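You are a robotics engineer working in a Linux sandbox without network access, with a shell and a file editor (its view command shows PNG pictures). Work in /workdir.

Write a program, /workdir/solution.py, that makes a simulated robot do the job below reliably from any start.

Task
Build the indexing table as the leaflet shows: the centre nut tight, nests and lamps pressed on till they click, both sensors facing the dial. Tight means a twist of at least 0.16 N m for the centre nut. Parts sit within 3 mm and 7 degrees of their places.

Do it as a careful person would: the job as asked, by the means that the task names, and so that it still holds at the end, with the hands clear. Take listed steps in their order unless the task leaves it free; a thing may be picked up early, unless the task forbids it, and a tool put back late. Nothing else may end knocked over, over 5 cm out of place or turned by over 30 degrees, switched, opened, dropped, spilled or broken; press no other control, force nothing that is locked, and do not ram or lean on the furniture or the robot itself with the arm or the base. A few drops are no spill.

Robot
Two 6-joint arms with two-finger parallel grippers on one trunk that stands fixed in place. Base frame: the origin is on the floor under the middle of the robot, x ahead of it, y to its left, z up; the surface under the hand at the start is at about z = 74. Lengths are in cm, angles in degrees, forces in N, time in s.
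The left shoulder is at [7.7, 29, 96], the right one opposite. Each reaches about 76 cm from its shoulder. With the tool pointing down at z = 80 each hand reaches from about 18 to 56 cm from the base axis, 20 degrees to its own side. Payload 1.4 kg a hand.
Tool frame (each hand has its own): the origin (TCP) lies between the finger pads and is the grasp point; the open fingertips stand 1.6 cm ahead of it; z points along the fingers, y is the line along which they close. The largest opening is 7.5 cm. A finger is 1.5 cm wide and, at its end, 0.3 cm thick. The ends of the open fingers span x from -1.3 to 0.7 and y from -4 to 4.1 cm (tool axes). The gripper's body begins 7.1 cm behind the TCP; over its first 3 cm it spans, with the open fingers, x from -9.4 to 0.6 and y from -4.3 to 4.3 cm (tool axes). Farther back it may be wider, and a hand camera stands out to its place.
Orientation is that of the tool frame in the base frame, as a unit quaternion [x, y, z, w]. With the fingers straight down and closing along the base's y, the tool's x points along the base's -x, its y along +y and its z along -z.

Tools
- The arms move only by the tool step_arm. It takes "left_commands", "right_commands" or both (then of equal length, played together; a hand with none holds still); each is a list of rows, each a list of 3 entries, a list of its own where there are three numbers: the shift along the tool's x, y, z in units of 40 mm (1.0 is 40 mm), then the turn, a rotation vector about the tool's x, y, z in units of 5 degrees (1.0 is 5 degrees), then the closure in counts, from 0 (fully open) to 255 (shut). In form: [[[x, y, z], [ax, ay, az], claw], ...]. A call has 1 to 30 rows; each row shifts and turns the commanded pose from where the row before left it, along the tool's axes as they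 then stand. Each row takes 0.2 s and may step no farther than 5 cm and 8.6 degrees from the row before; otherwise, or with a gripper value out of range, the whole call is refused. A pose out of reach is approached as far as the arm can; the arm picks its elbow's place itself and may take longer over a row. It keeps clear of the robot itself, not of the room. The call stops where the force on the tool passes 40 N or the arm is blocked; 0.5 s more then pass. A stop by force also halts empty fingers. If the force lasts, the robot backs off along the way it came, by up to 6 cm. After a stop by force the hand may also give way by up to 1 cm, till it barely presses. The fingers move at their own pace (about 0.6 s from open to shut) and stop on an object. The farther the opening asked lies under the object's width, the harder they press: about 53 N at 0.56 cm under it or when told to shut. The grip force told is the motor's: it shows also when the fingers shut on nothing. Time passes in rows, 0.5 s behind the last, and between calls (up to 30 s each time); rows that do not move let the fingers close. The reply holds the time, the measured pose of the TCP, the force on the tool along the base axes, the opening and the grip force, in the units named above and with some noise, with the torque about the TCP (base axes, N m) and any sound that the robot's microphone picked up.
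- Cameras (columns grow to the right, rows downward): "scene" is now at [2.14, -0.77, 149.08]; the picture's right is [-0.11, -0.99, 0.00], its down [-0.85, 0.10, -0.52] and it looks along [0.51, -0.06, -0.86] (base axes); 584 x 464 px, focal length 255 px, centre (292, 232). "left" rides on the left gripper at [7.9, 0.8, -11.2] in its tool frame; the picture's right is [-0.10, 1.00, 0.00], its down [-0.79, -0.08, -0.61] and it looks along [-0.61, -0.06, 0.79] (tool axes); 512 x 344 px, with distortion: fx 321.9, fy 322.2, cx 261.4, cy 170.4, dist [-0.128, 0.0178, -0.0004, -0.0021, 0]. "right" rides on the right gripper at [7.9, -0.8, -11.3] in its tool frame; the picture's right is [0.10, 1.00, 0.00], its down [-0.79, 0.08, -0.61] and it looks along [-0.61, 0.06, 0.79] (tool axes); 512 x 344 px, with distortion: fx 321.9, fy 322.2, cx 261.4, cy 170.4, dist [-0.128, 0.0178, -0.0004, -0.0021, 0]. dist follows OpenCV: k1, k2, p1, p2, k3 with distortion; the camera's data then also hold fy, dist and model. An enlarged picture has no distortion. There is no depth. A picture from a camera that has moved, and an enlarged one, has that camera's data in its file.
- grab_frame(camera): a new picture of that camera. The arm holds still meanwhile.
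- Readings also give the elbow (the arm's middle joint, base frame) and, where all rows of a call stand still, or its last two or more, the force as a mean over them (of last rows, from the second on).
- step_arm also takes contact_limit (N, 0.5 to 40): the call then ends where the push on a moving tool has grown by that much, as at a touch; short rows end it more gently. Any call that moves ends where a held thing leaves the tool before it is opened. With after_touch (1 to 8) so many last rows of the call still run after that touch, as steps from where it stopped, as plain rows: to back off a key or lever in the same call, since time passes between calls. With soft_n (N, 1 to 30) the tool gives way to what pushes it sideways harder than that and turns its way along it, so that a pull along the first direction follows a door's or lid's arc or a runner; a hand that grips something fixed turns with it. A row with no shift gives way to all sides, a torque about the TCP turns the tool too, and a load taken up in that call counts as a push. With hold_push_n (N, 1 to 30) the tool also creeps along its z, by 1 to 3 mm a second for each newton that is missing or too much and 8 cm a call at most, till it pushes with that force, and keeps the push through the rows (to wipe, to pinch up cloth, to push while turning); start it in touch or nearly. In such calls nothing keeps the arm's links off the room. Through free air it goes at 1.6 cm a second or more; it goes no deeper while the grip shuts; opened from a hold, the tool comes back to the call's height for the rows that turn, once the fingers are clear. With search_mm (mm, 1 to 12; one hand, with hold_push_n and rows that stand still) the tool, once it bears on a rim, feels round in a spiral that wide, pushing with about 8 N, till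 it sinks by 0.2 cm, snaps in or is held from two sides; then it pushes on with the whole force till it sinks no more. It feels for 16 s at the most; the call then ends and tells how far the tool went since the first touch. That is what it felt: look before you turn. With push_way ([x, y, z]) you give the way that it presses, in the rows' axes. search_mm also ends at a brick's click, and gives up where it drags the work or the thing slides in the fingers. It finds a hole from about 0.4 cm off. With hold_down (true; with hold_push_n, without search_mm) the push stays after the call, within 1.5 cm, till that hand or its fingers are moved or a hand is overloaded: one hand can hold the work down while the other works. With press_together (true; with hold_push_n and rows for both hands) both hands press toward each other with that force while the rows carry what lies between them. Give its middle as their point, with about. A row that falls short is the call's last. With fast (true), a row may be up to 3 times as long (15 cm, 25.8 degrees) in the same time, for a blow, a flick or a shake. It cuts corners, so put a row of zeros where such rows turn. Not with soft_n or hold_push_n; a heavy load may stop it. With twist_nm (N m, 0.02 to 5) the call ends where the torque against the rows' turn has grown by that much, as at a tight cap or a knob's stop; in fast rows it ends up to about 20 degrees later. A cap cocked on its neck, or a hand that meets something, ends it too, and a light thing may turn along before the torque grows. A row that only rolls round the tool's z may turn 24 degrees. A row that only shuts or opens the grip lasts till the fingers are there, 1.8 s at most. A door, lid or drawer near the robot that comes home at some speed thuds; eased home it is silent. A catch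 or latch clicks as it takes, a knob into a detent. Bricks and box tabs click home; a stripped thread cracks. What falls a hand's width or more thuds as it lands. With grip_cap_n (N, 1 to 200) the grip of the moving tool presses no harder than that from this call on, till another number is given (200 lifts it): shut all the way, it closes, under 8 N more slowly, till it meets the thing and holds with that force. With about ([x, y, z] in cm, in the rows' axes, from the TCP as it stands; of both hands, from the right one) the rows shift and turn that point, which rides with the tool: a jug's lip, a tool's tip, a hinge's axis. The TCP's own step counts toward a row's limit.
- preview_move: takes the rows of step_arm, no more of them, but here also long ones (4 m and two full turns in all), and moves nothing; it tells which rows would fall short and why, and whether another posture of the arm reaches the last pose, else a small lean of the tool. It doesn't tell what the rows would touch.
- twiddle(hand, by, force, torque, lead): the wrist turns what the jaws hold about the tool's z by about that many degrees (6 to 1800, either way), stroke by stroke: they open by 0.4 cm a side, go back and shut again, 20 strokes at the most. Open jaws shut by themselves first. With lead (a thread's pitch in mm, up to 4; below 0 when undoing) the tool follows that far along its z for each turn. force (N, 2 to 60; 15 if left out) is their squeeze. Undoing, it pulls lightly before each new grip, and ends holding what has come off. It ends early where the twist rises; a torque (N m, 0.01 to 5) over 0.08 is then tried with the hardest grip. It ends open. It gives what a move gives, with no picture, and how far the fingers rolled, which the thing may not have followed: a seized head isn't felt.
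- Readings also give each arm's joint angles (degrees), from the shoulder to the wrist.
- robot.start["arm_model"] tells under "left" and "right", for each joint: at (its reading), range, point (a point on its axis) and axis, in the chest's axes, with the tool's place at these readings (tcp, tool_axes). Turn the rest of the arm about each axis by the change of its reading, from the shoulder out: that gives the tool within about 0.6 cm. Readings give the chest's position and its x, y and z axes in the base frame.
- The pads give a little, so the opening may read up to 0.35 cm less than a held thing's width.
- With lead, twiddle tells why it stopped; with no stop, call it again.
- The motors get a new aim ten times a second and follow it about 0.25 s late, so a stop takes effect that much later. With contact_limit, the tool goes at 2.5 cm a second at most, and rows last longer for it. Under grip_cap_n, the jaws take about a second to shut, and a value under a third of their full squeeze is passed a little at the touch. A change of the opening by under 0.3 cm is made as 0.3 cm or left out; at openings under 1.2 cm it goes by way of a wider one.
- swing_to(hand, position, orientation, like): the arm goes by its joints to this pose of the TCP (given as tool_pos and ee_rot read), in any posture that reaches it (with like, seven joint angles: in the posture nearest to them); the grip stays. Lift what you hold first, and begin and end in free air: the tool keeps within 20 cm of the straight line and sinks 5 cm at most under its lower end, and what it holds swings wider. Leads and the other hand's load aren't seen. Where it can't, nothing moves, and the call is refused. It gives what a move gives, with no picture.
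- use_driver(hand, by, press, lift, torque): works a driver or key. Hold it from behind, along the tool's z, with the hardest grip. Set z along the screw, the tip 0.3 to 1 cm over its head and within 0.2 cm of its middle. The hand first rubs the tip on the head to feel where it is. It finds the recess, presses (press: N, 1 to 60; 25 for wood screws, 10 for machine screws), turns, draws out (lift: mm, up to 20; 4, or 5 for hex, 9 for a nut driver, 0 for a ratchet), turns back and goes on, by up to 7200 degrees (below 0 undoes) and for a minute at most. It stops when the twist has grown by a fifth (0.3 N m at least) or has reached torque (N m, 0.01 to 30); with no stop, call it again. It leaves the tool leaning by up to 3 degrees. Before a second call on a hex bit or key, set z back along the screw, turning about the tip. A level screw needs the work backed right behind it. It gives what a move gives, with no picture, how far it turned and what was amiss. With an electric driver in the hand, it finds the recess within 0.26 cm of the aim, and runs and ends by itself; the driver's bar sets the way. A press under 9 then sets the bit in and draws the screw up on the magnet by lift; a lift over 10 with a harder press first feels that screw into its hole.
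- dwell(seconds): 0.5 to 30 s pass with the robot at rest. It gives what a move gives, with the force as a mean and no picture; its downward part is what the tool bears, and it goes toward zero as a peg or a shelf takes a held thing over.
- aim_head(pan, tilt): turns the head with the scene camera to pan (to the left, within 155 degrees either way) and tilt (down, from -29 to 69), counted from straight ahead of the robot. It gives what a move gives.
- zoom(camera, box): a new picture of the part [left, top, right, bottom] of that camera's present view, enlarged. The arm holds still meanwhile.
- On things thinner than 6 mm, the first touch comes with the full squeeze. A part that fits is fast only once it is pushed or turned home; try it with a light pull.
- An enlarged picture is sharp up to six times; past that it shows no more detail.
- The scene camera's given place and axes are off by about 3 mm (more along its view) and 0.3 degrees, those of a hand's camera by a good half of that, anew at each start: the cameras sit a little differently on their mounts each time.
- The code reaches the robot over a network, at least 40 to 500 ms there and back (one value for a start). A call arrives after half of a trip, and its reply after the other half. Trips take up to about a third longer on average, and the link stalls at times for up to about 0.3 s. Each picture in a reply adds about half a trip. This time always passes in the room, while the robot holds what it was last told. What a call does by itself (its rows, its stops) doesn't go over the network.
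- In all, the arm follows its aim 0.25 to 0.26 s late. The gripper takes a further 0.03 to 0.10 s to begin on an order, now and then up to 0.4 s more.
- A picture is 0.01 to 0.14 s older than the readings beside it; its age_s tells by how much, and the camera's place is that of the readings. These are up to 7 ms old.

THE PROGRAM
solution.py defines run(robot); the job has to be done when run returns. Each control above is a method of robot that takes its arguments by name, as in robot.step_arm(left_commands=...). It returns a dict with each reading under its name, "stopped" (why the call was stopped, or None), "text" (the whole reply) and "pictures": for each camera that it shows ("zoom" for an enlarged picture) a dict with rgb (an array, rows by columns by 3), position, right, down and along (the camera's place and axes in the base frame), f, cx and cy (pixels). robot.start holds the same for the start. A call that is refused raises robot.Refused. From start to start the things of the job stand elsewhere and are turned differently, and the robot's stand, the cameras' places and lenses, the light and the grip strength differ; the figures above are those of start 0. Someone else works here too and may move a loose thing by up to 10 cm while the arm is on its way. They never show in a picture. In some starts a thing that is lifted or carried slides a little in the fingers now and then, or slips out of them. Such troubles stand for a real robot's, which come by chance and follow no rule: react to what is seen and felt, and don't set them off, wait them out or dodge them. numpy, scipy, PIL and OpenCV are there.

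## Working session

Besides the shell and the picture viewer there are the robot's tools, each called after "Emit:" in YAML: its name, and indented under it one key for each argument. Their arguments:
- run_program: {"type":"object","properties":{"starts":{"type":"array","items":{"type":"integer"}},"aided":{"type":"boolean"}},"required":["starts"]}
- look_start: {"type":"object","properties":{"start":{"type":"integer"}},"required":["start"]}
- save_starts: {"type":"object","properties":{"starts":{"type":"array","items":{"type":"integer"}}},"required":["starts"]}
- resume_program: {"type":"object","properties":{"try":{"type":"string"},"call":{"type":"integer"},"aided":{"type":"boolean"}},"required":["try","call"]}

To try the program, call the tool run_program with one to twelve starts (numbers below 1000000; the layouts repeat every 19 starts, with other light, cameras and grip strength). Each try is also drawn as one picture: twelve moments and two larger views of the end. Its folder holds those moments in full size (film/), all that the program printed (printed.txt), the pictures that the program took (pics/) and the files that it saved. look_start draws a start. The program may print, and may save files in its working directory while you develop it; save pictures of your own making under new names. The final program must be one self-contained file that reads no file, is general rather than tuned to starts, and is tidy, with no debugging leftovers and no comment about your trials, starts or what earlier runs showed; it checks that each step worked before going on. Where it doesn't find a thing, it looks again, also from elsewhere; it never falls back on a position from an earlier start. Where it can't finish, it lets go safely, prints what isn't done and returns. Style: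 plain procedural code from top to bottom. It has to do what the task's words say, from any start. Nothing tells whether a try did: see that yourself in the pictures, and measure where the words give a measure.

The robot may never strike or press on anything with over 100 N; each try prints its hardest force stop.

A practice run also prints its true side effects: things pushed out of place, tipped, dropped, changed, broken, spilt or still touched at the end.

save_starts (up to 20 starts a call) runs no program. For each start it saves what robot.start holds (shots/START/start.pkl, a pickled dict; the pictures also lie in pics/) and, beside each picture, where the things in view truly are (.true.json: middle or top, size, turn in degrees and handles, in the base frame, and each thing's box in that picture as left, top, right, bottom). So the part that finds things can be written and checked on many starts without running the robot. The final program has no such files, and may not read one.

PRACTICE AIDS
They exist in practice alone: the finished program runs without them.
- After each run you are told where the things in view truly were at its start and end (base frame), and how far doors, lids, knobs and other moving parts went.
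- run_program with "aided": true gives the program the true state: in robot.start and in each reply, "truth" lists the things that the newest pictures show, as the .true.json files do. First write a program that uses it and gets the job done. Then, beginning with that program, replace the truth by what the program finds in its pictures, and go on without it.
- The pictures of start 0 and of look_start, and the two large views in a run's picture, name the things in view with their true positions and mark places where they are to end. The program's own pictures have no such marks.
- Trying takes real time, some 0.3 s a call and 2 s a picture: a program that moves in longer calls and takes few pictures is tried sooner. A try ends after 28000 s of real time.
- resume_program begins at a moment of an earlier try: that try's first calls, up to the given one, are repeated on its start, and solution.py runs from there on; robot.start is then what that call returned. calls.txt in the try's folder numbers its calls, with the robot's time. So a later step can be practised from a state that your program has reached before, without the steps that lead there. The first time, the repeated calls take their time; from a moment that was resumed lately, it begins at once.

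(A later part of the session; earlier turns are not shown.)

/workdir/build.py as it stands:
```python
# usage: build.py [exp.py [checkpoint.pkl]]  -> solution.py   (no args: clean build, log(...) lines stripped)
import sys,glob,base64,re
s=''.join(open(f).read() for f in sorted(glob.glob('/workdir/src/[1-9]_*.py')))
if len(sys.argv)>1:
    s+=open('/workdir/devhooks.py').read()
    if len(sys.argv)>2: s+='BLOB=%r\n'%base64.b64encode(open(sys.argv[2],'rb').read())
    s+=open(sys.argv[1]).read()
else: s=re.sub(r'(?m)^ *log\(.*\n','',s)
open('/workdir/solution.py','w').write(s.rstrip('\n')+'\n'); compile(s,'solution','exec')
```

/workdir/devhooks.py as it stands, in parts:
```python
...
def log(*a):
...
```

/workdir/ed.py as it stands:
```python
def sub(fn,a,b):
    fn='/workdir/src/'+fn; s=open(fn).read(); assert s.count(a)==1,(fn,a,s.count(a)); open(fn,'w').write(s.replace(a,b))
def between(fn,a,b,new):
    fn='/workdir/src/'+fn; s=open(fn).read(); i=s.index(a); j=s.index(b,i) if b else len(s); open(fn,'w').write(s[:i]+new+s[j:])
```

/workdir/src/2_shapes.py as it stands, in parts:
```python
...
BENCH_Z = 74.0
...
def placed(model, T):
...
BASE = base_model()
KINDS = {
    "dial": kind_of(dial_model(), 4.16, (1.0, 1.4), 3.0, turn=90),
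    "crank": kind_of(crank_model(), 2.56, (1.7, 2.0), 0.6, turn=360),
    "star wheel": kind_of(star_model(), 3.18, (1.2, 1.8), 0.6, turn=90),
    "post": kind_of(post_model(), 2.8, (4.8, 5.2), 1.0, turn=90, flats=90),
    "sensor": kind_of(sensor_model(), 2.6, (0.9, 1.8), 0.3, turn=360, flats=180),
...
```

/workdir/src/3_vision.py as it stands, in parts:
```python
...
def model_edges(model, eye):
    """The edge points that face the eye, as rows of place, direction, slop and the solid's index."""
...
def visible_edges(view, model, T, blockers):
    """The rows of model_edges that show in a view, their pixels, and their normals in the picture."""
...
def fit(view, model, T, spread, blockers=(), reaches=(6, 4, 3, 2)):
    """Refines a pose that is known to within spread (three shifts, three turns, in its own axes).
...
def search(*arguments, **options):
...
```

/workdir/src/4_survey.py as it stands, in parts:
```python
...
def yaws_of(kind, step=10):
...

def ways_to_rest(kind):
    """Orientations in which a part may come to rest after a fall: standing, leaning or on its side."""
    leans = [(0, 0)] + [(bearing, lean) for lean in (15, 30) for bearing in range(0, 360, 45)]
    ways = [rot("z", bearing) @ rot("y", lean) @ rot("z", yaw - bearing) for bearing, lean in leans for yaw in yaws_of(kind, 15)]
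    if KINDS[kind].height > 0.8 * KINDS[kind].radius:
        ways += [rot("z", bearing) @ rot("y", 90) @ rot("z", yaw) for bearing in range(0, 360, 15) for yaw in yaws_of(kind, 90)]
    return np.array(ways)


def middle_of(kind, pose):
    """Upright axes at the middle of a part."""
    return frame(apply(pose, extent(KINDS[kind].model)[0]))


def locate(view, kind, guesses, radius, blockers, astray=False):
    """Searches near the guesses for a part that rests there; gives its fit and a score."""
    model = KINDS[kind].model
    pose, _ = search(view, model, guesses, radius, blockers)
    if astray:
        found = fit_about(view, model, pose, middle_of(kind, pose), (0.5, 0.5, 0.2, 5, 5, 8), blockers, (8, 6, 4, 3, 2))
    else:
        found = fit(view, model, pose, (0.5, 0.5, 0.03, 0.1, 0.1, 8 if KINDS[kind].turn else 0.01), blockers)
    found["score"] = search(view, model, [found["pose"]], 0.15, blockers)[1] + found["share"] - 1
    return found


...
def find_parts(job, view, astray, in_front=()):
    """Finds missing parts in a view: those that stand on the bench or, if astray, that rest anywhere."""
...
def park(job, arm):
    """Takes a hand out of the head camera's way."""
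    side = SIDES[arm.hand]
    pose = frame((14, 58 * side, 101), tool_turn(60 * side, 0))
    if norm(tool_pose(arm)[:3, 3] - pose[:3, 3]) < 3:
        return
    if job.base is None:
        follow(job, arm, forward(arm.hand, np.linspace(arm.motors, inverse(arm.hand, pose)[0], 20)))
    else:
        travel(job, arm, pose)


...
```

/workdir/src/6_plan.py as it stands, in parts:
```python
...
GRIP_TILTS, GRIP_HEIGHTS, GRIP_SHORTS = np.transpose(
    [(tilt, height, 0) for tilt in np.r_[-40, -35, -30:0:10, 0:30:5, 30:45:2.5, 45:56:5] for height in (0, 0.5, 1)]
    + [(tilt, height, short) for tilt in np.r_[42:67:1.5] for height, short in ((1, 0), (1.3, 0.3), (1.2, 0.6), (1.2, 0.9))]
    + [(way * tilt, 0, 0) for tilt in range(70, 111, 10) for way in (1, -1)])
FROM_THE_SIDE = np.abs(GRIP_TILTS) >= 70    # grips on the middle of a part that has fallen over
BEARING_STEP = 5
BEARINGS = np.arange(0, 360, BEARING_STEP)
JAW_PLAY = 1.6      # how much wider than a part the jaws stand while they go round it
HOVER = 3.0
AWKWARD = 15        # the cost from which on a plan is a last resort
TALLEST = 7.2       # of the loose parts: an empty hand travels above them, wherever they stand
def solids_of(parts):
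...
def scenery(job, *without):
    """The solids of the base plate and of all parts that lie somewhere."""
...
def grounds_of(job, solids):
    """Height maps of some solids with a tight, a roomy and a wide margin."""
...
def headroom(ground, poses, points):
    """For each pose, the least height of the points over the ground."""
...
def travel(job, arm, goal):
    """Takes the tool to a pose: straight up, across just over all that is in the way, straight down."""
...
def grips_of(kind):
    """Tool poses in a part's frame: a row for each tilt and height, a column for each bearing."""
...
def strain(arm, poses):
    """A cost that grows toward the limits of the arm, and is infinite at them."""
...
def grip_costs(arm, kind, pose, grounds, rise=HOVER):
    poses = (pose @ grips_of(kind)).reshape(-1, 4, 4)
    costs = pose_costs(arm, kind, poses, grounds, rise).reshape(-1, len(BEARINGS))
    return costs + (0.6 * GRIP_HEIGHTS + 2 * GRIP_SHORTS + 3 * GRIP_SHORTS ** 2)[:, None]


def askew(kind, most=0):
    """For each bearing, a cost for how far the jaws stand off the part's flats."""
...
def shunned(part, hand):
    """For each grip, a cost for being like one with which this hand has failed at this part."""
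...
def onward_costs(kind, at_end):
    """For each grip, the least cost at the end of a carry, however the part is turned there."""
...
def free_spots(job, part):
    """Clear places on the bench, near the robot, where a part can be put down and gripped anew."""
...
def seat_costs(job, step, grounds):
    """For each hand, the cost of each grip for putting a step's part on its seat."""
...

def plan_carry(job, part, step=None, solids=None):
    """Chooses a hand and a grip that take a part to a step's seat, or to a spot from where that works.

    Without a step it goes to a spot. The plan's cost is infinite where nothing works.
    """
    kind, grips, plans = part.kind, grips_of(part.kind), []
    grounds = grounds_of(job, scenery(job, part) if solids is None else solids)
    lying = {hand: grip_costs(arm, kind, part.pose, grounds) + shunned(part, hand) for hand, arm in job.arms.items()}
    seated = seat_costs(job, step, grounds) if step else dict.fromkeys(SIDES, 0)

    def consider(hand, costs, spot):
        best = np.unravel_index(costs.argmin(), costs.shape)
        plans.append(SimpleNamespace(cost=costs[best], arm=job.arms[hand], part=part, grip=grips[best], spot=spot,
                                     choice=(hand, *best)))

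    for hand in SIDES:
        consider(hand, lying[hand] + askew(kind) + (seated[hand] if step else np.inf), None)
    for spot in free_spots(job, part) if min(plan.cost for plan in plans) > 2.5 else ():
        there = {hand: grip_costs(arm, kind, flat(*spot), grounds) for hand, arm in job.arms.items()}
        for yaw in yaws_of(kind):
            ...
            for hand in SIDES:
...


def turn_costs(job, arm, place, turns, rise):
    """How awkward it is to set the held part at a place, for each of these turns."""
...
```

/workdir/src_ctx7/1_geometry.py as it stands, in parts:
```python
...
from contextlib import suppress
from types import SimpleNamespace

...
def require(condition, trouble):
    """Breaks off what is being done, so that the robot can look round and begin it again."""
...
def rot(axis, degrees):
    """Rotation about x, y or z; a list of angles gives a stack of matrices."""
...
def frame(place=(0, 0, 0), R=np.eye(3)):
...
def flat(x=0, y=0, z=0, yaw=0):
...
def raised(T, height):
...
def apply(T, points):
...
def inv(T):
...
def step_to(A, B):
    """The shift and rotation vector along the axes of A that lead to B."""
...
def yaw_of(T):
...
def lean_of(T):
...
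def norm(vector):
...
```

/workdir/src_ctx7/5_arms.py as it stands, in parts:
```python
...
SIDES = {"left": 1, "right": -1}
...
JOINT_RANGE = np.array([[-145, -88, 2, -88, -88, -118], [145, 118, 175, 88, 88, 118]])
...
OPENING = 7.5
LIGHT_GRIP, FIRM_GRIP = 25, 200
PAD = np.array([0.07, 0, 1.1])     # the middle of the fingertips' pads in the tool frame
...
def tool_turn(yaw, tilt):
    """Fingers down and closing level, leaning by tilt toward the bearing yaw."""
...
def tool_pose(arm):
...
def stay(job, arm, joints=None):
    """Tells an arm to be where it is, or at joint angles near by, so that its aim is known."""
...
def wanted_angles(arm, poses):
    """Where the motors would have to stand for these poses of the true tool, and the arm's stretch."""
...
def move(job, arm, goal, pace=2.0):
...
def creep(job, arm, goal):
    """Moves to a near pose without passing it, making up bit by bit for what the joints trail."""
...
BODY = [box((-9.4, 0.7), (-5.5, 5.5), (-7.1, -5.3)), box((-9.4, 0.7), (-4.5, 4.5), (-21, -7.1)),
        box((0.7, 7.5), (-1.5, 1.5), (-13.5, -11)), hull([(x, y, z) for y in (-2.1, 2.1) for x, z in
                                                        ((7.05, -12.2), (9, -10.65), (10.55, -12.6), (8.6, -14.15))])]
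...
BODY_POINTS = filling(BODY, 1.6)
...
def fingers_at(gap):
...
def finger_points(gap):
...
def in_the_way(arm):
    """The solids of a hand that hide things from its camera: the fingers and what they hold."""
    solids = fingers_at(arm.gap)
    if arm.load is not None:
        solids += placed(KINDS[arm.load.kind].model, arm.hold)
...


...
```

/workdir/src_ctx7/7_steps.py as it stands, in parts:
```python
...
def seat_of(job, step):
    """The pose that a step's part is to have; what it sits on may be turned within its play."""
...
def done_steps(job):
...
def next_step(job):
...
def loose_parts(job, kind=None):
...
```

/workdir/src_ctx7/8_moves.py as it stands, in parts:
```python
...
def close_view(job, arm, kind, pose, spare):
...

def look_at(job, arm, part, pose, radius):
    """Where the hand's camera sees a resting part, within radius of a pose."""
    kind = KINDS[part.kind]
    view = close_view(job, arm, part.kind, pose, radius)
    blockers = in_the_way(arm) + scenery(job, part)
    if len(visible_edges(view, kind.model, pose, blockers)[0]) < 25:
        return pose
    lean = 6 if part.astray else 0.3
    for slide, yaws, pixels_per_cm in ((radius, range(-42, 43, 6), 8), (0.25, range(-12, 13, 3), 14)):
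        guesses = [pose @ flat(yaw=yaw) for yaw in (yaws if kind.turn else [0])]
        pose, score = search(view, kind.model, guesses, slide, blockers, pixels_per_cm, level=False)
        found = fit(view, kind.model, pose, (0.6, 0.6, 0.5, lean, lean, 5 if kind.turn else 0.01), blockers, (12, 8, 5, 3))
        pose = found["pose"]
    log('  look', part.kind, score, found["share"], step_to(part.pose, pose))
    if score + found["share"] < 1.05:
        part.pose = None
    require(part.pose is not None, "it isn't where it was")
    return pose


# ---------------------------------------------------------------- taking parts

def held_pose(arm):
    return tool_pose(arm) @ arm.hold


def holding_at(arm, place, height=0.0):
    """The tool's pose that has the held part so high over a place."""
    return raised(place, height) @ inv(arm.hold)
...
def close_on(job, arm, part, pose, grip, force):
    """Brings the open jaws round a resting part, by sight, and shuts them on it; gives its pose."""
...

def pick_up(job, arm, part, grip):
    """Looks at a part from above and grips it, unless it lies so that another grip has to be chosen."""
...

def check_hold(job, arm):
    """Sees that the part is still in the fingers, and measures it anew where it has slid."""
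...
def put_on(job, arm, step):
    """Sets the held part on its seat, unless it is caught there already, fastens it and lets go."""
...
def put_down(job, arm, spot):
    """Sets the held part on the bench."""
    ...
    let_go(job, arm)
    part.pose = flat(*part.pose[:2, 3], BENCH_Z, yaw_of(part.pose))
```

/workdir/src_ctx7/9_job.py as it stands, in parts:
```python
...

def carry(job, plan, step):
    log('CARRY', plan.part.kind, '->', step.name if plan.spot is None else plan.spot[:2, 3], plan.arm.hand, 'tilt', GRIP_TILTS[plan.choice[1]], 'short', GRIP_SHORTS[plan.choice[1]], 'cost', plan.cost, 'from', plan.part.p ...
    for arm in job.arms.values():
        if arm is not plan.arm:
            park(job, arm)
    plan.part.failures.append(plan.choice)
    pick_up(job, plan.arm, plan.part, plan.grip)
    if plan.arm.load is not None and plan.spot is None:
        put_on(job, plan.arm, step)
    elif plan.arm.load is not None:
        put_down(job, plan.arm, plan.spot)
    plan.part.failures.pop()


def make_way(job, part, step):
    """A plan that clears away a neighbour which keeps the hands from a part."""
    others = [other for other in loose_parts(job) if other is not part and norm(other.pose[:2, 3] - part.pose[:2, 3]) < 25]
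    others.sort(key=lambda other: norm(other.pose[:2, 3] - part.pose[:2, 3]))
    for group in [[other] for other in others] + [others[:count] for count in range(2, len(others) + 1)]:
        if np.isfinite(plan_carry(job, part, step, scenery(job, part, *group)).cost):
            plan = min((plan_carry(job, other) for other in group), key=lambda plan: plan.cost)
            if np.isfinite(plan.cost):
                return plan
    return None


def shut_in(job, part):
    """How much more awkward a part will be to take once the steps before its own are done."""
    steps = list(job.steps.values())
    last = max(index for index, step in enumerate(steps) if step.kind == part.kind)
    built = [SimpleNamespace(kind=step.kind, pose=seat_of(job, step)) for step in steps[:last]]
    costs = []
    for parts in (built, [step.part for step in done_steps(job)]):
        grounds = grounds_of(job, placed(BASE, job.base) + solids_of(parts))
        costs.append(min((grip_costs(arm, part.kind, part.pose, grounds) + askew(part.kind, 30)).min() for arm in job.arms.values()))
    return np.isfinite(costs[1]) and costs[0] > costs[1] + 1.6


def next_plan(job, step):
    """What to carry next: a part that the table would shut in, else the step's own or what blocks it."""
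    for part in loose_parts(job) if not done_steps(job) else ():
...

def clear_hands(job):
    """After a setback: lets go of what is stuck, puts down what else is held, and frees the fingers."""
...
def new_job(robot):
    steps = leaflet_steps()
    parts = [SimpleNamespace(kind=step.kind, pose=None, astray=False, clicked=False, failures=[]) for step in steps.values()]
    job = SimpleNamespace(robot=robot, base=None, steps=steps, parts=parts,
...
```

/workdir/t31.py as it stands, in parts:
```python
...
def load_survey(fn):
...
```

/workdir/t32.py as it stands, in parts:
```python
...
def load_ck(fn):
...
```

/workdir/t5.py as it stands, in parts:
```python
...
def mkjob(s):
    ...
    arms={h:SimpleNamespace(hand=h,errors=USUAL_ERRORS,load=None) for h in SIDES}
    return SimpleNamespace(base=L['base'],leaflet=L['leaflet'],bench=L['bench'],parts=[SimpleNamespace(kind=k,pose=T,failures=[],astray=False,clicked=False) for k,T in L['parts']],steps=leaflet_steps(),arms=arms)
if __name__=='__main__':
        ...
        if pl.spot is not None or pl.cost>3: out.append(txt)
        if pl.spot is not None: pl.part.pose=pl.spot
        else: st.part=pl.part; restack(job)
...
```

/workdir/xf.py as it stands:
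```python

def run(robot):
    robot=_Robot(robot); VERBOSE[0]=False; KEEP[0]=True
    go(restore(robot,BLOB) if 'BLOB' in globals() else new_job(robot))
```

```bash
cd /workdir && python3 - <<'E'
from ed import *
between('6_plan.py','def plan_carry','def turn_costs','''def cheapest(plans):
    return min(plans, key=lambda plan: plan.cost)


def plan_carry(job, part, step=None, solids=None):
    """Chooses a hand and a grip that take a part to a step's seat, or to a spot from where that works.

    Without a step it goes to a spot. A part that has fallen over may first have to be laid
    another way round. The plan's cost is infinite where nothing works.
    """
    kind, grips, plans = part.kind, grips_of(part.kind), []
    grounds = grounds_of(job, scenery(job, part) if solids is None else solids)
    seated = seat_costs(job, step, grounds) if step else dict.fromkeys(SIDES, 0)

    def costs_at(pose):
        return {hand: grip_costs(arm, kind, pose, grounds) + shunned(part, hand) for hand, arm in job.arms.items()}

    def least(costs, onward):
        return min((costs[hand] + askew(kind) + onward[hand]).min() for hand in SIDES)

    def consider(onward, spot, extra, off_flats=0):
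        for hand in SIDES:
            costs = here[hand] + askew(kind, off_flats) + onward[hand] + extra
            best = np.unravel_index(costs.argmin(), costs.shape)
            plans.append(SimpleNamespace(cost=costs[best], arm=job.arms[hand], part=part, grip=grips[best], spot=spot,
                                         choice=(hand, *best), way=None))

    def consider_spot(spot, costs, extra):
        consider({hand: onward_costs(kind, costs[hand]) for hand in SIDES}, spot, extra + 1.5 * (part.moves + 1), 30)

    here = costs_at(part.pose)
    consider(seated, None, 0 if step else np.inf)
    for spot in free_spots(job, part) if cheapest(plans).cost > 2.5 else ():
        there = costs_at(flat(*spot))
        for yaw in yaws_of(kind):
            turned = {hand: np.roll(there[hand], -yaw // BEARING_STEP, 1) for hand in SIDES}
            consider_spot(flat(*spot, yaw), turned, least(turned, seated))
        upright = {hand: there[hand].min(1, keepdims=True) for hand in SIDES}
        for rest in ways_to_lie(kind, 45) if lean_of(part.pose) > 40 else ():
            rest = frame(spot + [0, 0, KINDS[kind].width / 2], rest) @ flat(z=-KINDS[kind].height / 2)
            lying = costs_at(rest)
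            consider_spot(rest, lying, least(lying, upright) + 5)
    return cheapest(plans)


def plan_push(job, part):
    """Chooses how shut fingers, turned on their side to reach farther, push a part to where it can be gripped."""
    kind, grounds, plans = KINDS[part.kind], grounds_of(job, scenery(job, part)), []
    fingers = finger_points(0)
    for bearing in range(0, 360, 10):
        way = rot("z", bearing)[:, 0]
        goal = frame(PUSH * way) @ part.pose
        ease = min((grip_costs(arm, part.kind, goal, grounds) + askew(part.kind, 30)).min() for arm in job.arms.values())
        clear = headroom(grounds[1], goal[None], kind.corners)[0] > -0.1
        for side, tilt in product((1, -1), range(44, 59, 2)) if clear else ():
            R = tool_turn(bearing + 90 * side, tilt) @ rot("z", -90 * side)
            start = frame(-(kind.radius + 1.3) * way - R @ [0, 0, 0.6], R)
            start = frame(part.pose[:3, 3]) @ raised(start, 0.65 - apply(start, fingers)[:, 2].min())
            poses = frame(np.outer(np.linspace(0, PUSH + 0.6, 5), way)) @ start
            if headroom(grounds[1], poses, np.r_[fingers, BODY_POINTS]).min() > 0.4:
                plans += [SimpleNamespace(cost=ease + strain(arm, [*poses, raised(start, HOVER)]).max(), arm=arm,
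                                          part=part, grip=inv(part.pose) @ start, way=way) for arm in job.arms.values()]
    return cheapest(plans + [SimpleNamespace(cost=np.inf)])


''')
sub('6_plan.py','''AWKWARD = 15 ''','''PUSH = 4.0          # how far a part that lies out of reach is pushed
AWKWARD = 15 ''')
sub('1_geometry.py','from types import','from itertools import product\nfrom types import')
between('4_survey.py','def ways_to_rest','def middle_of','''def ways_to_lie(kind, step):
    """Orientations of a part on its side."""
    bearings = range(0, 360, step) if KINDS[kind].height > 0.8 * KINDS[kind].radius else ()
    return [rot("z", bearing) @ rot("y", 90) @ rot("z", yaw) for bearing in bearings for yaw in yaws_of(kind, 90)]


def ways_to_rest(kind):
    """Orientations in which a part may come to rest after a fall: standing, leaning or on its side."""
    leans = [(0, 0)] + [(bearing, lean) for lean in (15, 30) for bearing in range(0, 360, 45)]
    ways = [rot("z", bearing) @ rot("y", lean) @ rot("z", yaw - bearing) for bearing, lean in leans for yaw in yaws_of(kind, 15)]
    return np.array(ways + ways_to_lie(kind, 10))


''')
sub('4_survey.py','''    found["score"] = search(view, model, [found["pose"]], 0.15, blockers)[1] + found["share"] - 1
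    return found
''','''    shown = found["count"] / len(model_edges(model, apply(inv(found["pose"]), view["pose"][:3, 3])))
    found["score"] = search(view, model, [found["pose"]], 0.15, blockers)[1] + found["share"] - 1 - max(0, 0.6 - shown)
    return found
''')
sub('5_arms.py','''    """The solids of a hand that hide things from its camera: the fingers and what they hold."""
    solids = fingers_at(arm.gap)
''','''    """The solids of a hand that hide things from its camera: the fingers, their carriage and what they hold."""
    solids = fingers_at(arm.gap) + BODY[:1]
''')
between('9_job.py','def carry','def clear_hands','''def carry(job, plan, step):
    log('CARRY', plan.part.kind, '->', 'PUSH %s' % plan.way if plan.way is not None else step.name if plan.spot is None else (plan.spot[:2, 3], round(lean_of(plan.spot))), plan.arm.hand, *(['tilt', GRIP_TILTS[plan.choice[1]], 'short', GRIP_SHORTS[plan.choice[1]]] if plan.way is None else []), 'cost', plan.cost, 'from', plan.part.pose[:3, 3], 'lean', round(lean_of(plan.part.pose)))
    for arm in job.arms.values():
        if arm is not plan.arm:
            park(job, arm)
    if plan.way is not None:
        push_along(job, plan.arm, plan.part, plan.grip, plan.way)
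        return
    plan.part.failures.append(plan.choice)
    pick_up(job, plan.arm, plan.part, plan.grip)
    if plan.arm.load is not None and plan.spot is None:
        put_on(job, plan.arm, step)
    elif plan.arm.load is not None:
        put_down(job, plan.arm, plan.spot)
    plan.part.failures.pop()


def make_way(job, part, step, limit):
    """A plan that clears away a neighbour without which a part can be taken at a cost under limit."""
    others = [other for other in loose_parts(job) if other is not part and norm(other.pose[:2, 3] - part.pose[:2, 3]) < 25]
    others.sort(key=lambda other: norm(other.pose[:2, 3] - part.pose[:2, 3]))
    for group in [[other] for other in others] + [others[:count] for count in range(2, len(others) + 1)]:
        if plan_carry(job, part, step, scenery(job, part, *group)).cost < limit:
            plan = cheapest(plan_carry(job, other) for other in group)
            if plan.cost < limit:
                return plan
    return None


def best_plan(job, parts, step):
    """A plan that gets one of these parts on its way. An awkward carry is eased first where that can be done."""
    plan = cheapest(plan_carry(job, part, step) for part in parts)
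    if plan.cost < AWKWARD:
        return plan
    limit = max(AWKWARD, plan.cost - AWKWARD / 2)
    easier = make_way(job, plan.part, step, limit)
    if not easier and not plan.part.astray and plan.part.moves < 4:
        easier = plan_push(job, plan.part)
    return easier if easier and easier.cost < limit else plan


def shut_in(job, part):
    """Whether a part will be much more awkward to take once the steps before its own are done."""
    steps = list(job.steps.values())
    last = max(index for index, step in enumerate(steps) if step.kind == part.kind)
    built = [SimpleNamespace(kind=step.kind, pose=seat_of(job, step)) for step in steps[:last]]
    costs = []
    for parts in (built, []):
        grounds = grounds_of(job, placed(BASE, job.base) + solids_of(parts))
        costs.append(min((grip_costs(arm, part.kind, part.pose, grounds) + askew(part.kind, 30)).min() for arm in job.arms.values()))
    return costs[0] > min(costs[1] + 1.6, AWKWARD)


def next_plan(job, step):
    """What to carry next: a part that the table would shut in, else the step's own or what blocks it."""
    for part in loose_parts(job) if not done_steps(job) else ():
        if part.moves < 2 and shut_in(job, part):
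            plan = best_plan(job, [part], None)
            if np.isfinite(plan.cost):
                return plan
    parts = loose_parts(job, step.kind)
    require(parts, "it is not in sight")
    plan = best_plan(job, parts, step)
    require(np.isfinite(plan.cost), "no hand gets at it")
    return plan


''')
sub('9_job.py','''astray=False, clicked=False, failures=[]) for step in steps.values()]''','''astray=False, clicked=False, moves=0, failures=[])
             for step in steps.values()]''')
between('8_moves.py','def look_at','# ---------------------------------------------------------------- taking parts','''def look_at(job, arm, part, pose, radius):
    """Where the hand's camera sees a resting part, within radius of a pose."""
    kind = KINDS[part.kind]
    view = close_view(job, arm, part.kind, pose, radius)
    blockers = in_the_way(arm) + scenery(job, part)
    if len(visible_edges(view, kind.model, pose, blockers)[0]) < 25:
        return pose
    lean = 6 if part.astray else 0.3
    spread = (0.6, 0.6, 0.5, lean, lean, 5 if kind.turn else 0.01)
    for slide, yaws, pixels_per_cm in ((radius, range(-42, 43, 6), 8), (0.25, range(-12, 13, 3), 14)):
        pivot = middle_of(part.kind, pose)
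        guesses = [pivot @ flat(yaw=yaw) @ inv(pivot) @ pose for yaw in (yaws if kind.turn or part.astray else [0])]
        best, score = search(view, kind.model, guesses, slide, blockers, pixels_per_cm, level=False)
        fits = [fit(view, kind.model, start, spread, blockers, (12, 8, 5, 3)) for start in (pose, best)]
        found = fits[0] if fits[0]["share"] > fits[1]["share"] + 0.1 else fits[1]
        pose = found["pose"]
    log('  look', part.kind, score, found["share"], step_to(part.pose, pose))
    if score + found["share"] < 1.05:
        part.pose = None
    require(part.pose is not None, "it isn't where it was")
    return pose


def note_pose(part, pose):
    part.pose = pose if part.astray else flat(*pose[:2, 3], BENCH_Z, yaw_of(pose))


''')
between('8_moves.py','def pick_up','def check_hold','''def look_from_above(job, arm, part, grip, gap):
    """Takes the fingers to just over a part, above a pose in its frame, and sees where it is."""
    tool = part.pose @ grip
    top = apply(part.pose, KINDS[part.kind].corners)[:, 2].max()
    arm.asked_gap = gap
    travel(job, arm, raised(tool, max(HOVER, top + 2.6 - apply(tool, PAD)[2])))
    stay(job, arm)
    pose = look_at(job, arm, part, part.pose, 1.8)
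    note_pose(part, pose)
    return pose


def pick_up(job, arm, part, grip):
    """Looks at a part from above and grips it, unless it lies so that another grip has to be chosen."""
    planned = part.pose
    pose = look_from_above(job, arm, part, grip, KINDS[part.kind].width + JAW_PLAY)
    change = step_to(planned, part.pose)
    if norm(change[:3]) > 1.2 or norm(change[3:]) > 10 or np.isinf(strain(arm, [part.pose @ grip])[0]):
        log('  REPLAN', change)
        return
    move(job, arm, raised(pose @ grip, 1.5))
    pose = look_at(job, arm, part, pose, 0.6)
    creep(job, arm, raised(pose @ grip, 1.0))
    short = norm(apply(grip, PAD)[:2])
    close_on(job, arm, part, pose, grip, LIGHT_GRIP if short > 0.5 else FIRM_GRIP)


def push_along(job, arm, part, beside, way):
    """Sets the shut fingers down beside a part and pushes it along the bench."""
    planned, part.moves = part.pose, part.moves + 1
    seen = look_from_above(job, arm, part, beside, 0)
    start = frame(seen[:3, 3] - planned[:3, 3]) @ planned @ beside
    creep(job, arm, raised(start, 1.0))
    creep(job, arm, start)
    log('  push from', step_to(start, tool_pose(arm)))
    move(job, arm, frame((PUSH + 0.6) * way) @ start, 0.5)
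    log('  push to', step_to(start, tool_pose(arm)))
    move(job, arm, frame((PUSH - 0.5) * way) @ raised(start, HOVER))
    note_pose(part, look_at(job, arm, part, frame(PUSH * way) @ seen, 2.5))


''')
sub('8_moves.py','''    part.pose = flat(*part.pose[:2, 3], BENCH_Z, yaw_of(part.pose))
''','''    part.astray, part.moves = lean_of(spot) > 40, part.moves + 1
    note_pose(part, part.pose)
''')
sub('8_moves.py','''    side = SIDES[arm.hand]
    for x, y, turn in''','''    side, arm.asked_gap = SIDES[arm.hand], OPENING
    for x, y, turn in''')
E
cat > t33.py <<'E'
from t32 import *
from t31 import load_survey
def show(pl):
    if not np.isfinite(pl.cost): return 'inf'
    if pl.way is not None: return f'{pl.part.kind} PUSH {pl.arm.hand} way {pl.way} cost {pl.cost:.1f} joints {wanted_angles(pl.arm,pl.part.pose@pl.grip)}'
    return f'{pl.part.kind} {pl.arm.hand} tilt {GRIP_TILTS[pl.choice[1]]} h {GRIP_HEIGHTS[pl.choice[1]]} short {GRIP_SHORTS[pl.choice[1]]} cost {pl.cost:.1f} -> '+('seat' if pl.spot is None else f'{pl.spot[:3,3]} axis {pl.spot[:3,2]}')
def play_out(job,n=5):
    st=next_step(job)
    for _ in range(n):
        t0=time.time()
        try: pl=next_plan(job,st)
        except RuntimeError as e: print('  FAIL',e); return
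        print('  %.0fs'%(time.time()-t0),show(pl)); pl.part.moves+=1
        if pl.way is not None: pl.part.pose=frame(PUSH*pl.way)@pl.part.pose
        elif pl.spot is None: return
        else: pl.part.pose=pl.spot; pl.part.astray=lean_of(pl.spot)>40
if __name__=='__main__':
    for fn in ('032_start2/ck_far_post','032_start16/ck_tall_bush','032_start35/ck_tall_bush','032_start16/ck_nest_for_red'):
        print(fn); play_out(load_ck(f'runs/{fn}.pkl'))
    for fn in ('032_start19/survey817','032_start25/survey761'):
        job,view=load_survey(f'runs/{fn}.pkl'); print(fn)
        for p in job.parts: p.moves=0
        find_parts(job,view,True); play_out(job)
E
python3 t33.py
```

```text
032_start2/ck_far_post
  8s post left tilt 0.0 h 0.0 short 0.0 cost 6.7 -> [36.  0. 74.] axis [0. 0. 1.]
  8s post right tilt 37.5 h 0.0 short 0.0 cost 5.2 -> seat
032_start16/ck_tall_bush
  27s nest right tilt 58.5 h 1.3 short 0.3 cost 28.2 -> [37. -8. 74.] axis [0. 0. 1.]
  21s tall bush left tilt 30.0 h 0.0 short 0.0 cost 1.9 -> seat
032_start35/ck_tall_bush
  24s nest right tilt 58.5 h 1.3 short 0.3 cost 28.1 -> [35.  6. 74.] axis [0. 0. 1.]
  21s tall bush left tilt 30.0 h 0.0 short 0.0 cost 1.9 -> seat
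032_start16/ck_nest_for_red
  10s nest right tilt 58.5 h 1.2 short 0.6 cost 30.7 -> [37.  0. 74.] axis [0. 0. 1.]
  2s nest left tilt 0.0 h 0.0 short 0.0 cost 0.0 -> seat
032_start19/survey817
  6s post left tilt -90.0 h 0.0 short 0.0 cost 10.3 -> [49.6 30.  75.4] axis [-1.  0.  0.]
  6s post left tilt -40.0 h 0.0 short 0.0 cost 3.8 -> seat
032_start25/survey761
  5s post left tilt -40.0 h 0.0 short 0.0 cost 5.2 -> seat
```

```bash
cd /workdir && cat > t34.py <<'E'
from t33 import *
job=load_ck('runs/032_start16/ck_tall_bush.pkl')
part=max(loose_parts(job,'nest'),key=lambda p:p.pose[0,3]); print(part.pose[:3,3],job.base[:3,3],job.leaflet[:3,3],yaw_of(job.leaflet))
print(show(plan_push(job,part)))
kind, grounds = KINDS[part.kind], grounds_of(job, scenery(job, part)); fingers = finger_points(0)
for bearing in range(0,360,10):
    way = rot("z", bearing)[:, 0]; goal = frame(PUSH * way) @ part.pose
    ease = min((grip_costs(arm, part.kind, goal, grounds) + askew(part.kind, 30)).min() for arm in job.arms.values())
    clear = headroom(grounds[1], goal[None], kind.corners)[0]
    for side,tilt in product((1,-1),(44,48,52,56)):
        R = tool_turn(bearing + 90 * side, tilt) @ rot("z", -90 * side)
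        start = frame(-(kind.radius + 1.3) * way - R @ [0, 0, 0.6], R)
        start = frame(part.pose[:3, 3]) @ raised(start, 0.65 - apply(start, fingers)[:, 2].min())
        poses = frame(np.outer(np.linspace(0, PUSH + 0.6, 5), way)) @ start
        for h,arm in job.arms.items():
            j,s=wanted_angles(arm,poses)
            if s.max()<52: print(bearing,side,tilt,h,'ease %.1f clear %.1f'%(ease,clear),'head %.1f'%headroom(grounds[1], poses, np.r_[fingers, BODY_POINTS]).min(),'x.way %.1f'%(R[:,0]@way),s[[0,-1]],j[0].round(0))
E
python3 t34.py | head -60
```

```text
[70.82 -0.54 74.  ] [51.58  7.02 76.6 ] [77.94  1.01 74.09] 7.5916270588705155
inf
30 -1 52 left ease inf clear -0.0 head -2.9 x.way 1.0 [48.43 51.38] [-25.  75.  54.   4.  26. 113.]
30 -1 56 left ease inf clear -0.0 head -4.0 x.way 1.0 [47.67 50.62] [-24.  75.  59.  -5.  28. 111.]
40 -1 48 left ease inf clear -0.0 head -1.1 x.way 1.0 [49.05 51.09] [-28.  76.  50.   7.  15. 104.]
40 -1 52 left ease inf clear -0.0 head -1.7 x.way 1.0 [48.11 50.17] [-28.  75.  56.  -2.  16. 103.]
40 -1 56 left ease inf clear -0.0 head -2.8 x.way 1.0 [47.31 49.37] [-27.  74.  61. -10.  17. 102.]
50 -1 44 left ease inf clear -0.0 head -1.3 x.way 1.0 [50.62 51.67] [-31.  81.  36.  18.   5.  96.]
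50 -1 48 left ease inf clear -0.0 head -1.6 x.way 1.0 [49.51 50.57] [-31.  78.  47.   7.   6.  95.]
50 -1 52 left ease inf clear -0.0 head -2.1 x.way 1.0 [48.54 49.61] [-30.  76.  53.  -2.   6.  95.]
50 -1 56 left ease inf clear -0.0 head -2.6 x.way 1.0 [47.72 48.79] [-30.  75.  59. -11.   7.  94.]
60 -1 44 left ease inf clear -0.0 head -2.6 x.way 1.0 [51.73 51.78] [-33.  84.  30.  20.  -3.  87.]
60 -1 48 left ease inf clear -0.0 head -3.2 x.way 1.0 [50.62 50.66] [-33.  83.  36.  12.  -3.  87.]
60 -1 52 left ease inf clear -0.0 head -3.8 x.way 1.0 [49.63 49.68] [-33.  80.  46.   1.  -3.  87.]
60 -1 56 left ease inf clear -0.0 head -4.4 x.way 1.0 [48.8  48.85] [-33.  79.  52.  -8.  -4.  87.]
70 -1 52 left ease 39.0 clear -0.0 head -3.8 x.way 1.0 [51.32 50.36] [-35.  87.  30.  10. -13.  80.]
70 -1 56 left ease 39.0 clear -0.0 head -4.4 x.way 1.0 [50.49 49.53] [-35.  85.  38.   1. -14.  80.]
80 -1 52 right ease 10.1 clear -0.0 head -3.8 x.way 1.0 [48.63 51.54] [ 27.  76.  53.   6.  29. 115.]
80 -1 56 right ease 10.1 clear -0.0 head -4.4 x.way 1.0 [47.87 50.78] [ 27.  75.  58.  -3.  31. 114.]
90 -1 48 right ease 6.5 clear -0.0 head -2.5 x.way 1.0 [49.28 51.28] [ 24.  77.  48.  10.  18. 107.]
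90 -1 52 right ease 6.5 clear -0.0 head -3.1 x.way 1.0 [48.34 50.36] [ 24.  75.  55.   1.  19. 106.]
90 -1 56 right ease 6.5 clear -0.0 head -3.7 x.way 1.0 [47.55 49.56] [ 24.  75.  59.  -8.  20. 105.]
100 -1 44 right ease 4.2 clear -0.0 head -0.6 x.way 1.0 [50.87 51.88] [21. 83. 33. 21.  8. 99.]
100 -1 48 right ease 4.2 clear -0.0 head -2.0 x.way 1.0 [49.77 50.79] [21. 79. 44.  9.  9. 98.]
100 -1 52 right ease 4.2 clear -0.0 head -2.7 x.way 1.0 [48.8  49.82] [21. 77. 52.  0.  9. 98.]
100 -1 56 right ease 4.2 clear -0.0 head -3.4 x.way 1.0 [47.98 49.01] [21. 76. 57. -8. 10. 97.]
110 -1 48 right ease 4.0 clear -0.0 head -1.3 x.way 1.0 [50.89 50.9 ] [19. 84. 33. 15. -0. 90.]
110 -1 52 right ease 4.0 clear -0.0 head -2.0 x.way 1.0 [49.91 49.92] [19. 81. 43.  4. -1. 90.]
110 -1 56 right ease 4.0 clear -0.0 head -2.7 x.way 1.0 [49.08 49.09] [19. 80. 50. -5. -1. 90.]
120 -1 52 right ease 3.6 clear -0.0 head -2.0 x.way 1.0 [51.61 50.62] [ 17.  87.  30.  12. -10.  82.]
120 -1 56 right ease 3.6 clear -0.0 head -2.7 x.way 1.0 [50.79 49.79] [ 16.  87.  34.   4. -11.  83.]
240 1 52 left ease 3.3 clear -0.0 head -1.7 x.way 1.0 [51.21 50.31] [-18.  87.  30.  10.   8. -84.]
240 1 56 left ease 3.3 clear -0.0 head -2.3 x.way 1.0 [50.38 49.47] [-18.  84.  39.   0.   9. -84.]
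250 1 44 left ease 3.4 clear -0.0 head -0.5 x.way 1.0 [51.66 51.76] [-20.  84.  30.  20.  -1. -91.]
250 1 48 left ease 3.4 clear -0.0 head -1.1 x.way 1.0 [50.54 50.64] [-20.  82.  37.  11.  -1. -91.]
250 1 52 left ease 3.4 clear -0.0 head -1.7 x.way 1.0 [49.56 49.66] [-20.  79.  46.   1.  -1. -91.]
250 1 56 left ease 3.4 clear -0.0 head -2.3 x.way 1.0 [48.72 48.83] [-20.  78.  52.  -8.  -1. -91.]
260 1 44 left ease 3.8 clear -0.0 head -0.7 x.way 1.0 [50.57 51.68] [ -22.   81.   37.   18.  -10. -100.]
260 1 48 left ease 3.8 clear -0.0 head -1.4 x.way 1.0 [49.47 50.59] [-22.  77.  47.   7. -10. -99.]
260 1 52 left ease 3.8 clear -0.0 head -2.1 x.way 1.0 [48.5  49.62] [-23.  76.  54.  -2. -11. -99.]
260 1 56 left ease 3.8 clear -0.0 head -2.8 x.way 1.0 [47.68 48.8 ] [-23.  75.  59. -11. -12. -98.]
270 1 48 left ease 4.3 clear -0.0 head -2.6 x.way 1.0 [49.05 51.14] [ -25.   76.   50.    7.  -20. -108.]
270 1 52 left ease 4.3 clear -0.0 head -3.2 x.way 1.0 [48.11 50.22] [ -25.   74.   56.   -1.  -21. -107.]
270 1 56 left ease 4.3 clear -0.0 head -3.8 x.way 1.0 [47.31 49.42] [ -26.   74.   61.  -10.  -22. -106.]
280 1 52 left ease 5.3 clear -0.0 head -3.2 x.way 1.0 [48.47 51.46] [ -28.   75.   54.    4.  -30. -117.]
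280 1 56 left ease 5.3 clear -0.0 head -3.8 x.way 1.0 [47.71 50.71] [ -29.   75.   59.   -4.  -32. -115.]
290 1 52 right ease 4.6 clear -0.0 head -3.2 x.way 1.0 [51.36 50.49] [ 34.  87.  30.  12.  11. -81.]
290 1 56 right ease 4.6 clear -0.0 head -4.0 x.way 1.0 [50.53 49.66] [ 34.  85.  37.   2.  12. -81.]
300 1 44 right ease 5.7 clear -0.0 head -0.6 x.way 1.0 [51.82 51.96] [ 31.  84.  30.  22.   2. -88.]
300 1 48 right ease 5.7 clear -0.0 head -1.3 x.way 1.0 [50.71 50.85] [ 31.  83.  35.  14.   2. -88.]
300 1 52 right ease 5.7 clear -0.0 head -2.0 x.way 1.0 [49.73 49.87] [ 31.  80.  45.   3.   2. -88.]
300 1 56 right ease 5.7 clear -0.0 head -2.7 x.way 1.0 [48.9  49.04] [ 31.  79.  51.  -6.   2. -88.]
310 1 44 right ease 9.1 clear -0.0 head -1.3 x.way 1.0 [50.76 51.91] [ 29.  82.  35.  20.  -7. -97.]
310 1 48 right ease 9.1 clear -0.0 head -2.0 x.way 1.0 [49.66 50.82] [ 29.  78.  45.   9.  -8. -97.]
310 1 52 right ease 9.1 clear -0.0 head -2.7 x.way 1.0 [48.7  49.86] [ 29.  77.  52.  -0.  -8. -96.]
310 1 56 right ease 9.1 clear -0.0 head -3.4 x.way 1.0 [47.88 49.04] [ 29.  76.  57.  -9.  -9. -95.]
320 1 48 right ease inf clear -0.0 head -2.5 x.way 1.0 [49.27 51.4 ] [  27.   77.   48.   10.  -17. -105.]
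320 1 52 right ease inf clear -0.0 head -3.1 x.way 1.0 [48.34 50.48] [  26.   75.   55.    1.  -18. -104.]
320 1 56 right ease inf clear -0.0 head -3.7 x.way 1.0 [47.54 49.69] [  26.   75.   59.   -7.  -19. -103.]
330 1 52 right ease inf clear -0.0 head -3.8 x.way 1.0 [48.72 51.75] [  23.   76.   52.    7.  -27. -114.]
```

```bash
cd /workdir && cat > t34.py <<'E'
from t33 import *
for run in ('16','35'):
  job=load_ck(f'runs/032_start{run}/ck_tall_bush.pkl')
  part=max(loose_parts(job,'nest'),key=lambda p:p.pose[0,3])
  G=grounds_of(job, scenery(job, part)); g=grips_of('nest')
  for h,arm in job.arms.items():
    P=(part.pose@g).reshape(-1,4,4); j,s=wanted_angles(arm,P); ok=np.flatnonzero((s<51.4)&(j>JOINT_RANGE[0]).all(1)&(j<JOINT_RANGE[1]).all(1))
    t=headroom(G[0],P[ok],BODY_POINTS); r=headroom(G[1],P[ok],BODY_POINTS)
    for i,a,b in zip(ok,t,r):
        row,col=divmod(i,72)
        if a>-.1: print(run,h,GRIP_TILTS[row],GRIP_HEIGHTS[row],GRIP_SHORTS[row],BEARINGS[col],'stretch %.2f tight %.2f roomy %.2f'%(s[i],a,b))
E
python3 t34.py | head -70
```

```text
16 left 51.0 1.2 0.9 335 stretch 51.38 tight 0.03 roomy 0.03
16 right 55.5 1.2 0.9 45 stretch 51.37 tight 1.29 roomy -1.14
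16 right 57.0 1.2 0.6 45 stretch 51.22 tight 0.84 roomy -1.53
16 right 57.0 1.2 0.9 45 stretch 50.95 tight 0.84 roomy -1.53
16 right 58.5 1.3 0.3 45 stretch 51.09 tight 0.44 roomy -1.86
16 right 58.5 1.2 0.6 45 stretch 50.82 tight 0.38 roomy -1.91
16 right 58.5 1.2 0.9 45 stretch 50.55 tight 0.38 roomy -1.91
16 right 58.5 1.2 0.9 50 stretch 51.22 tight 0.38 roomy 0.38
16 right 60.0 1.3 0.3 50 stretch 51.35 tight -0.02 roomy -0.02
16 right 60.0 1.2 0.6 45 stretch 50.43 tight -0.07 roomy -2.30
16 right 60.0 1.2 0.6 50 stretch 51.10 tight -0.07 roomy -0.07
16 right 60.0 1.2 0.9 45 stretch 50.16 tight -0.07 roomy -2.30
16 right 60.0 1.2 0.9 50 stretch 50.85 tight -0.07 roomy -0.07
35 left 51.0 1.2 0.9 330 stretch 51.28 tight 0.03 roomy 0.03
35 left 51.0 1.2 0.9 335 stretch 51.23 tight 0.03 roomy 0.03
35 left 51.0 1.2 0.9 340 stretch 51.31 tight 0.03 roomy 0.03
35 right 55.5 1.2 0.9 45 stretch 51.33 tight 1.29 roomy -1.14
35 right 57.0 1.2 0.6 45 stretch 51.18 tight 0.84 roomy -1.53
35 right 57.0 1.2 0.9 45 stretch 50.91 tight 0.84 roomy -1.53
35 right 58.5 1.3 0.3 45 stretch 51.04 tight 0.44 roomy -1.86
35 right 58.5 1.2 0.6 45 stretch 50.78 tight 0.38 roomy -1.92
35 right 58.5 1.2 0.9 45 stretch 50.51 tight 0.38 roomy -1.92
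35 right 58.5 1.2 0.9 50 stretch 51.19 tight 0.38 roomy 0.38
35 right 60.0 1.3 0.3 45 stretch 50.66 tight -0.02 roomy -2.25
35 right 60.0 1.3 0.3 50 stretch 51.31 tight -0.02 roomy -0.02
35 right 60.0 1.2 0.6 45 stretch 50.39 tight -0.07 roomy -2.30
35 right 60.0 1.2 0.6 50 stretch 51.06 tight -0.07 roomy -0.07
35 right 60.0 1.2 0.9 45 stretch 50.12 tight -0.07 roomy -2.30
35 right 60.0 1.2 0.9 50 stretch 50.81 tight -0.07 roomy -0.07
```

```bash
cd /workdir && python3 - <<'E'
from ed import *
between('6_plan.py','def plan_push','def turn_costs','')
sub('6_plan.py','''PUSH = 4.0          # how far a part that lies out of reach is pushed\n''','')
sub('6_plan.py',''',
                                         choice=(hand, *best), way=None))''',''',
                                         choice=(hand, *best)))''')
sub('6_plan.py','''    + [(tilt, height, short) for tilt in np.r_[42:67:1.5] for height, short in ((1, 0), (1.3, 0.3), (1.2, 0.6), (1.2, 0.9))]
''','''    + [(tilt, height, short) for tilt in np.r_[42:67:1.5]
       for height, short in ((1, 0), (1.3, 0.3), (1.2, 0.6), (1.2, 0.9), (1.2, 1.2))]
''')
sub('6_plan.py','''    return costs + (0.6 * GRIP_HEIGHTS + 2 * GRIP_SHORTS + 3 * GRIP_SHORTS ** 2)[:, None]
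''','''    return costs + (0.6 * GRIP_HEIGHTS + 2 * GRIP_SHORTS + 3 * GRIP_SHORTS ** 2 + 2 * AWKWARD * (GRIP_SHORTS > 1))[:, None]
''')
sub('1_geometry.py','from itertools import product\n','')
between('8_moves.py','def look_from_above','def check_hold','''def pick_up(job, arm, part, grip):
    """Looks at a part from above and grips it, unless it lies so that another grip has to be chosen."""
    kind, planned = KINDS[part.kind], part.pose
    above = apply(planned, kind.corners)[:, 2].max() + 2.6 - apply(planned @ grip, PAD)[2]
    arm.asked_gap = kind.width + JAW_PLAY
    travel(job, arm, raised(planned @ grip, max(HOVER, above)))
    stay(job, arm)
    pose = look_at(job, arm, part, planned, 1.8)
    note_pose(part, pose)
    change = step_to(planned, part.pose)
    if norm(change[:3]) > 1.2 or norm(change[3:]) > 10 or np.isinf(strain(arm, [part.pose @ grip])[0]):
        log('  REPLAN', change)
        return
    move(job, arm, raised(pose @ grip, 1.5))
    pose = look_at(job, arm, part, pose, 0.6)
    creep(job, arm, raised(pose @ grip, 1.0))
    short = norm(apply(grip, PAD)[:2])
    close_on(job, arm, part, pose, grip, LIGHT_GRIP if short > 0.5 else FIRM_GRIP)


''')
between('9_job.py','def carry','    plan.part.failures.append','''def carry(job, plan, step):
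    log('CARRY', plan.part.kind, '->', step.name if plan.spot is None else (plan.spot[:2, 3], round(lean_of(plan.spot))), plan.arm.hand, 'tilt', GRIP_TILTS[plan.choice[1]], 'short', GRIP_SHORTS[plan.choice[1]], 'cost', plan.cost, 'from', plan.part.pose[:3, 3], 'lean', round(lean_of(plan.part.pose)))
    for arm in job.arms.values():
        if arm is not plan.arm:
            park(job, arm)
''')
between('9_job.py','def make_way','def shut_in','''def best_plan(job, parts, step):
    """A plan that gets one of these parts on its way, or clears away a neighbour that makes this awkward."""
    plan = cheapest(plan_carry(job, part, step) for part in parts)
    part, limit = plan.part, max(AWKWARD, plan.cost - AWKWARD / 2)
    others = [other for other in loose_parts(job) if other is not part and other.moves < 3]
    others = sorted(others, key=lambda other: norm(other.pose[:2, 3] - part.pose[:2, 3]))[:5]
    groups = [[other] for other in others] + [others[:count] for count in range(2, len(others) + 1)]
    for group in groups if plan.cost > AWKWARD else ():
        if plan_carry(job, part, step, scenery(job, part, *group)).cost < limit:
            easier = cheapest(plan_carry(job, other) for other in group)
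            if easier.cost < limit:
                return easier
    return plan


''')
E
sed -i '/pl.way/d' t33.py; sed -i 's/        elif pl.spot is None: return/        if pl.spot is None: return/' t33.py
sed -i 's/failures=\[\],astray=False/failures=[],moves=0,astray=False/; s/if pl.spot is not None: pl.part.pose=pl.spot/if pl.spot is not None: pl.part.pose=pl.spot; pl.part.moves+=1/' t5.py
(python3 t5.py 0 1 2 3 4 5 6 7 8 9 > v/t5a.txt 2>&1 &) ; timeout 570 python3 t5.py 16 17 18 > v/t5b.txt 2>&1; cat v/t5a.txt v/t5b.txt
```

```text
0 79s nest:l42>(4.0)
1 110s green lam:l30>(2.4) | nest:l32>(4.1) | sensor:l20>(3.1) | sensor:l-10>(5.5)
2 106s nest:r50>(6.5) | yellow wo:r55>(6.5) | post:l0>(6.1) | post:r38(4.6) | sensor:l0>(4.6) | sensor:r40(3.1) | sensor:l50>(9.1)
16 149s nest:r58s0.6>(30.7) | nest:r40>(3.3) | blue work:r0>(1.7) | post:l32(3.9) | post:l55>(7.2) | red lamp:r63s0.9>(20.7)
17 95s nut:r35(5.1) | post:l32(3.2) | sensor:l20>(3.7) | sensor:l45>(5.9)
18 98s nest:l35(3.4) | post:l50>(4.4) | sensor:l25>(3.1)
```

```bash
cd /workdir
cat v/t5a.txt; python3 build.py xf.py; cat > rep.sh <<'E'
#!/bin/bash
# rep.sh <run> : short report
for d in $(ls -d runs/$1_start* | sort -t t -k3 -n); do echo "== $(basename $d) $(grep -h END $d/log.txt | cut -c1-40)"; grep -hE "DROP|REPLAN|TROUBLE|FAILED|CRASH|SLID|SURVEY \[\(|lean [1-9]|, 90\)|short 0.[1-9]|short 1" $d/log.txt | sed 's/array//g; s/  */ /g' | cut -c1-${2:-150} | head -${3:-14}; done
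E
chmod +x rep.sh
```

```text
0 79s nest:l42>(4.0)
1 110s green lam:l30>(2.4) | nest:l32>(4.1) | sensor:l20>(3.1) | sensor:l-10>(5.5)
2 106s nest:r50>(6.5) | yellow wo:r55>(6.5) | post:l0>(6.1) | post:r38(4.6) | sensor:l0>(4.6) | sensor:r40(3.1) | sensor:l50>(9.1)
```

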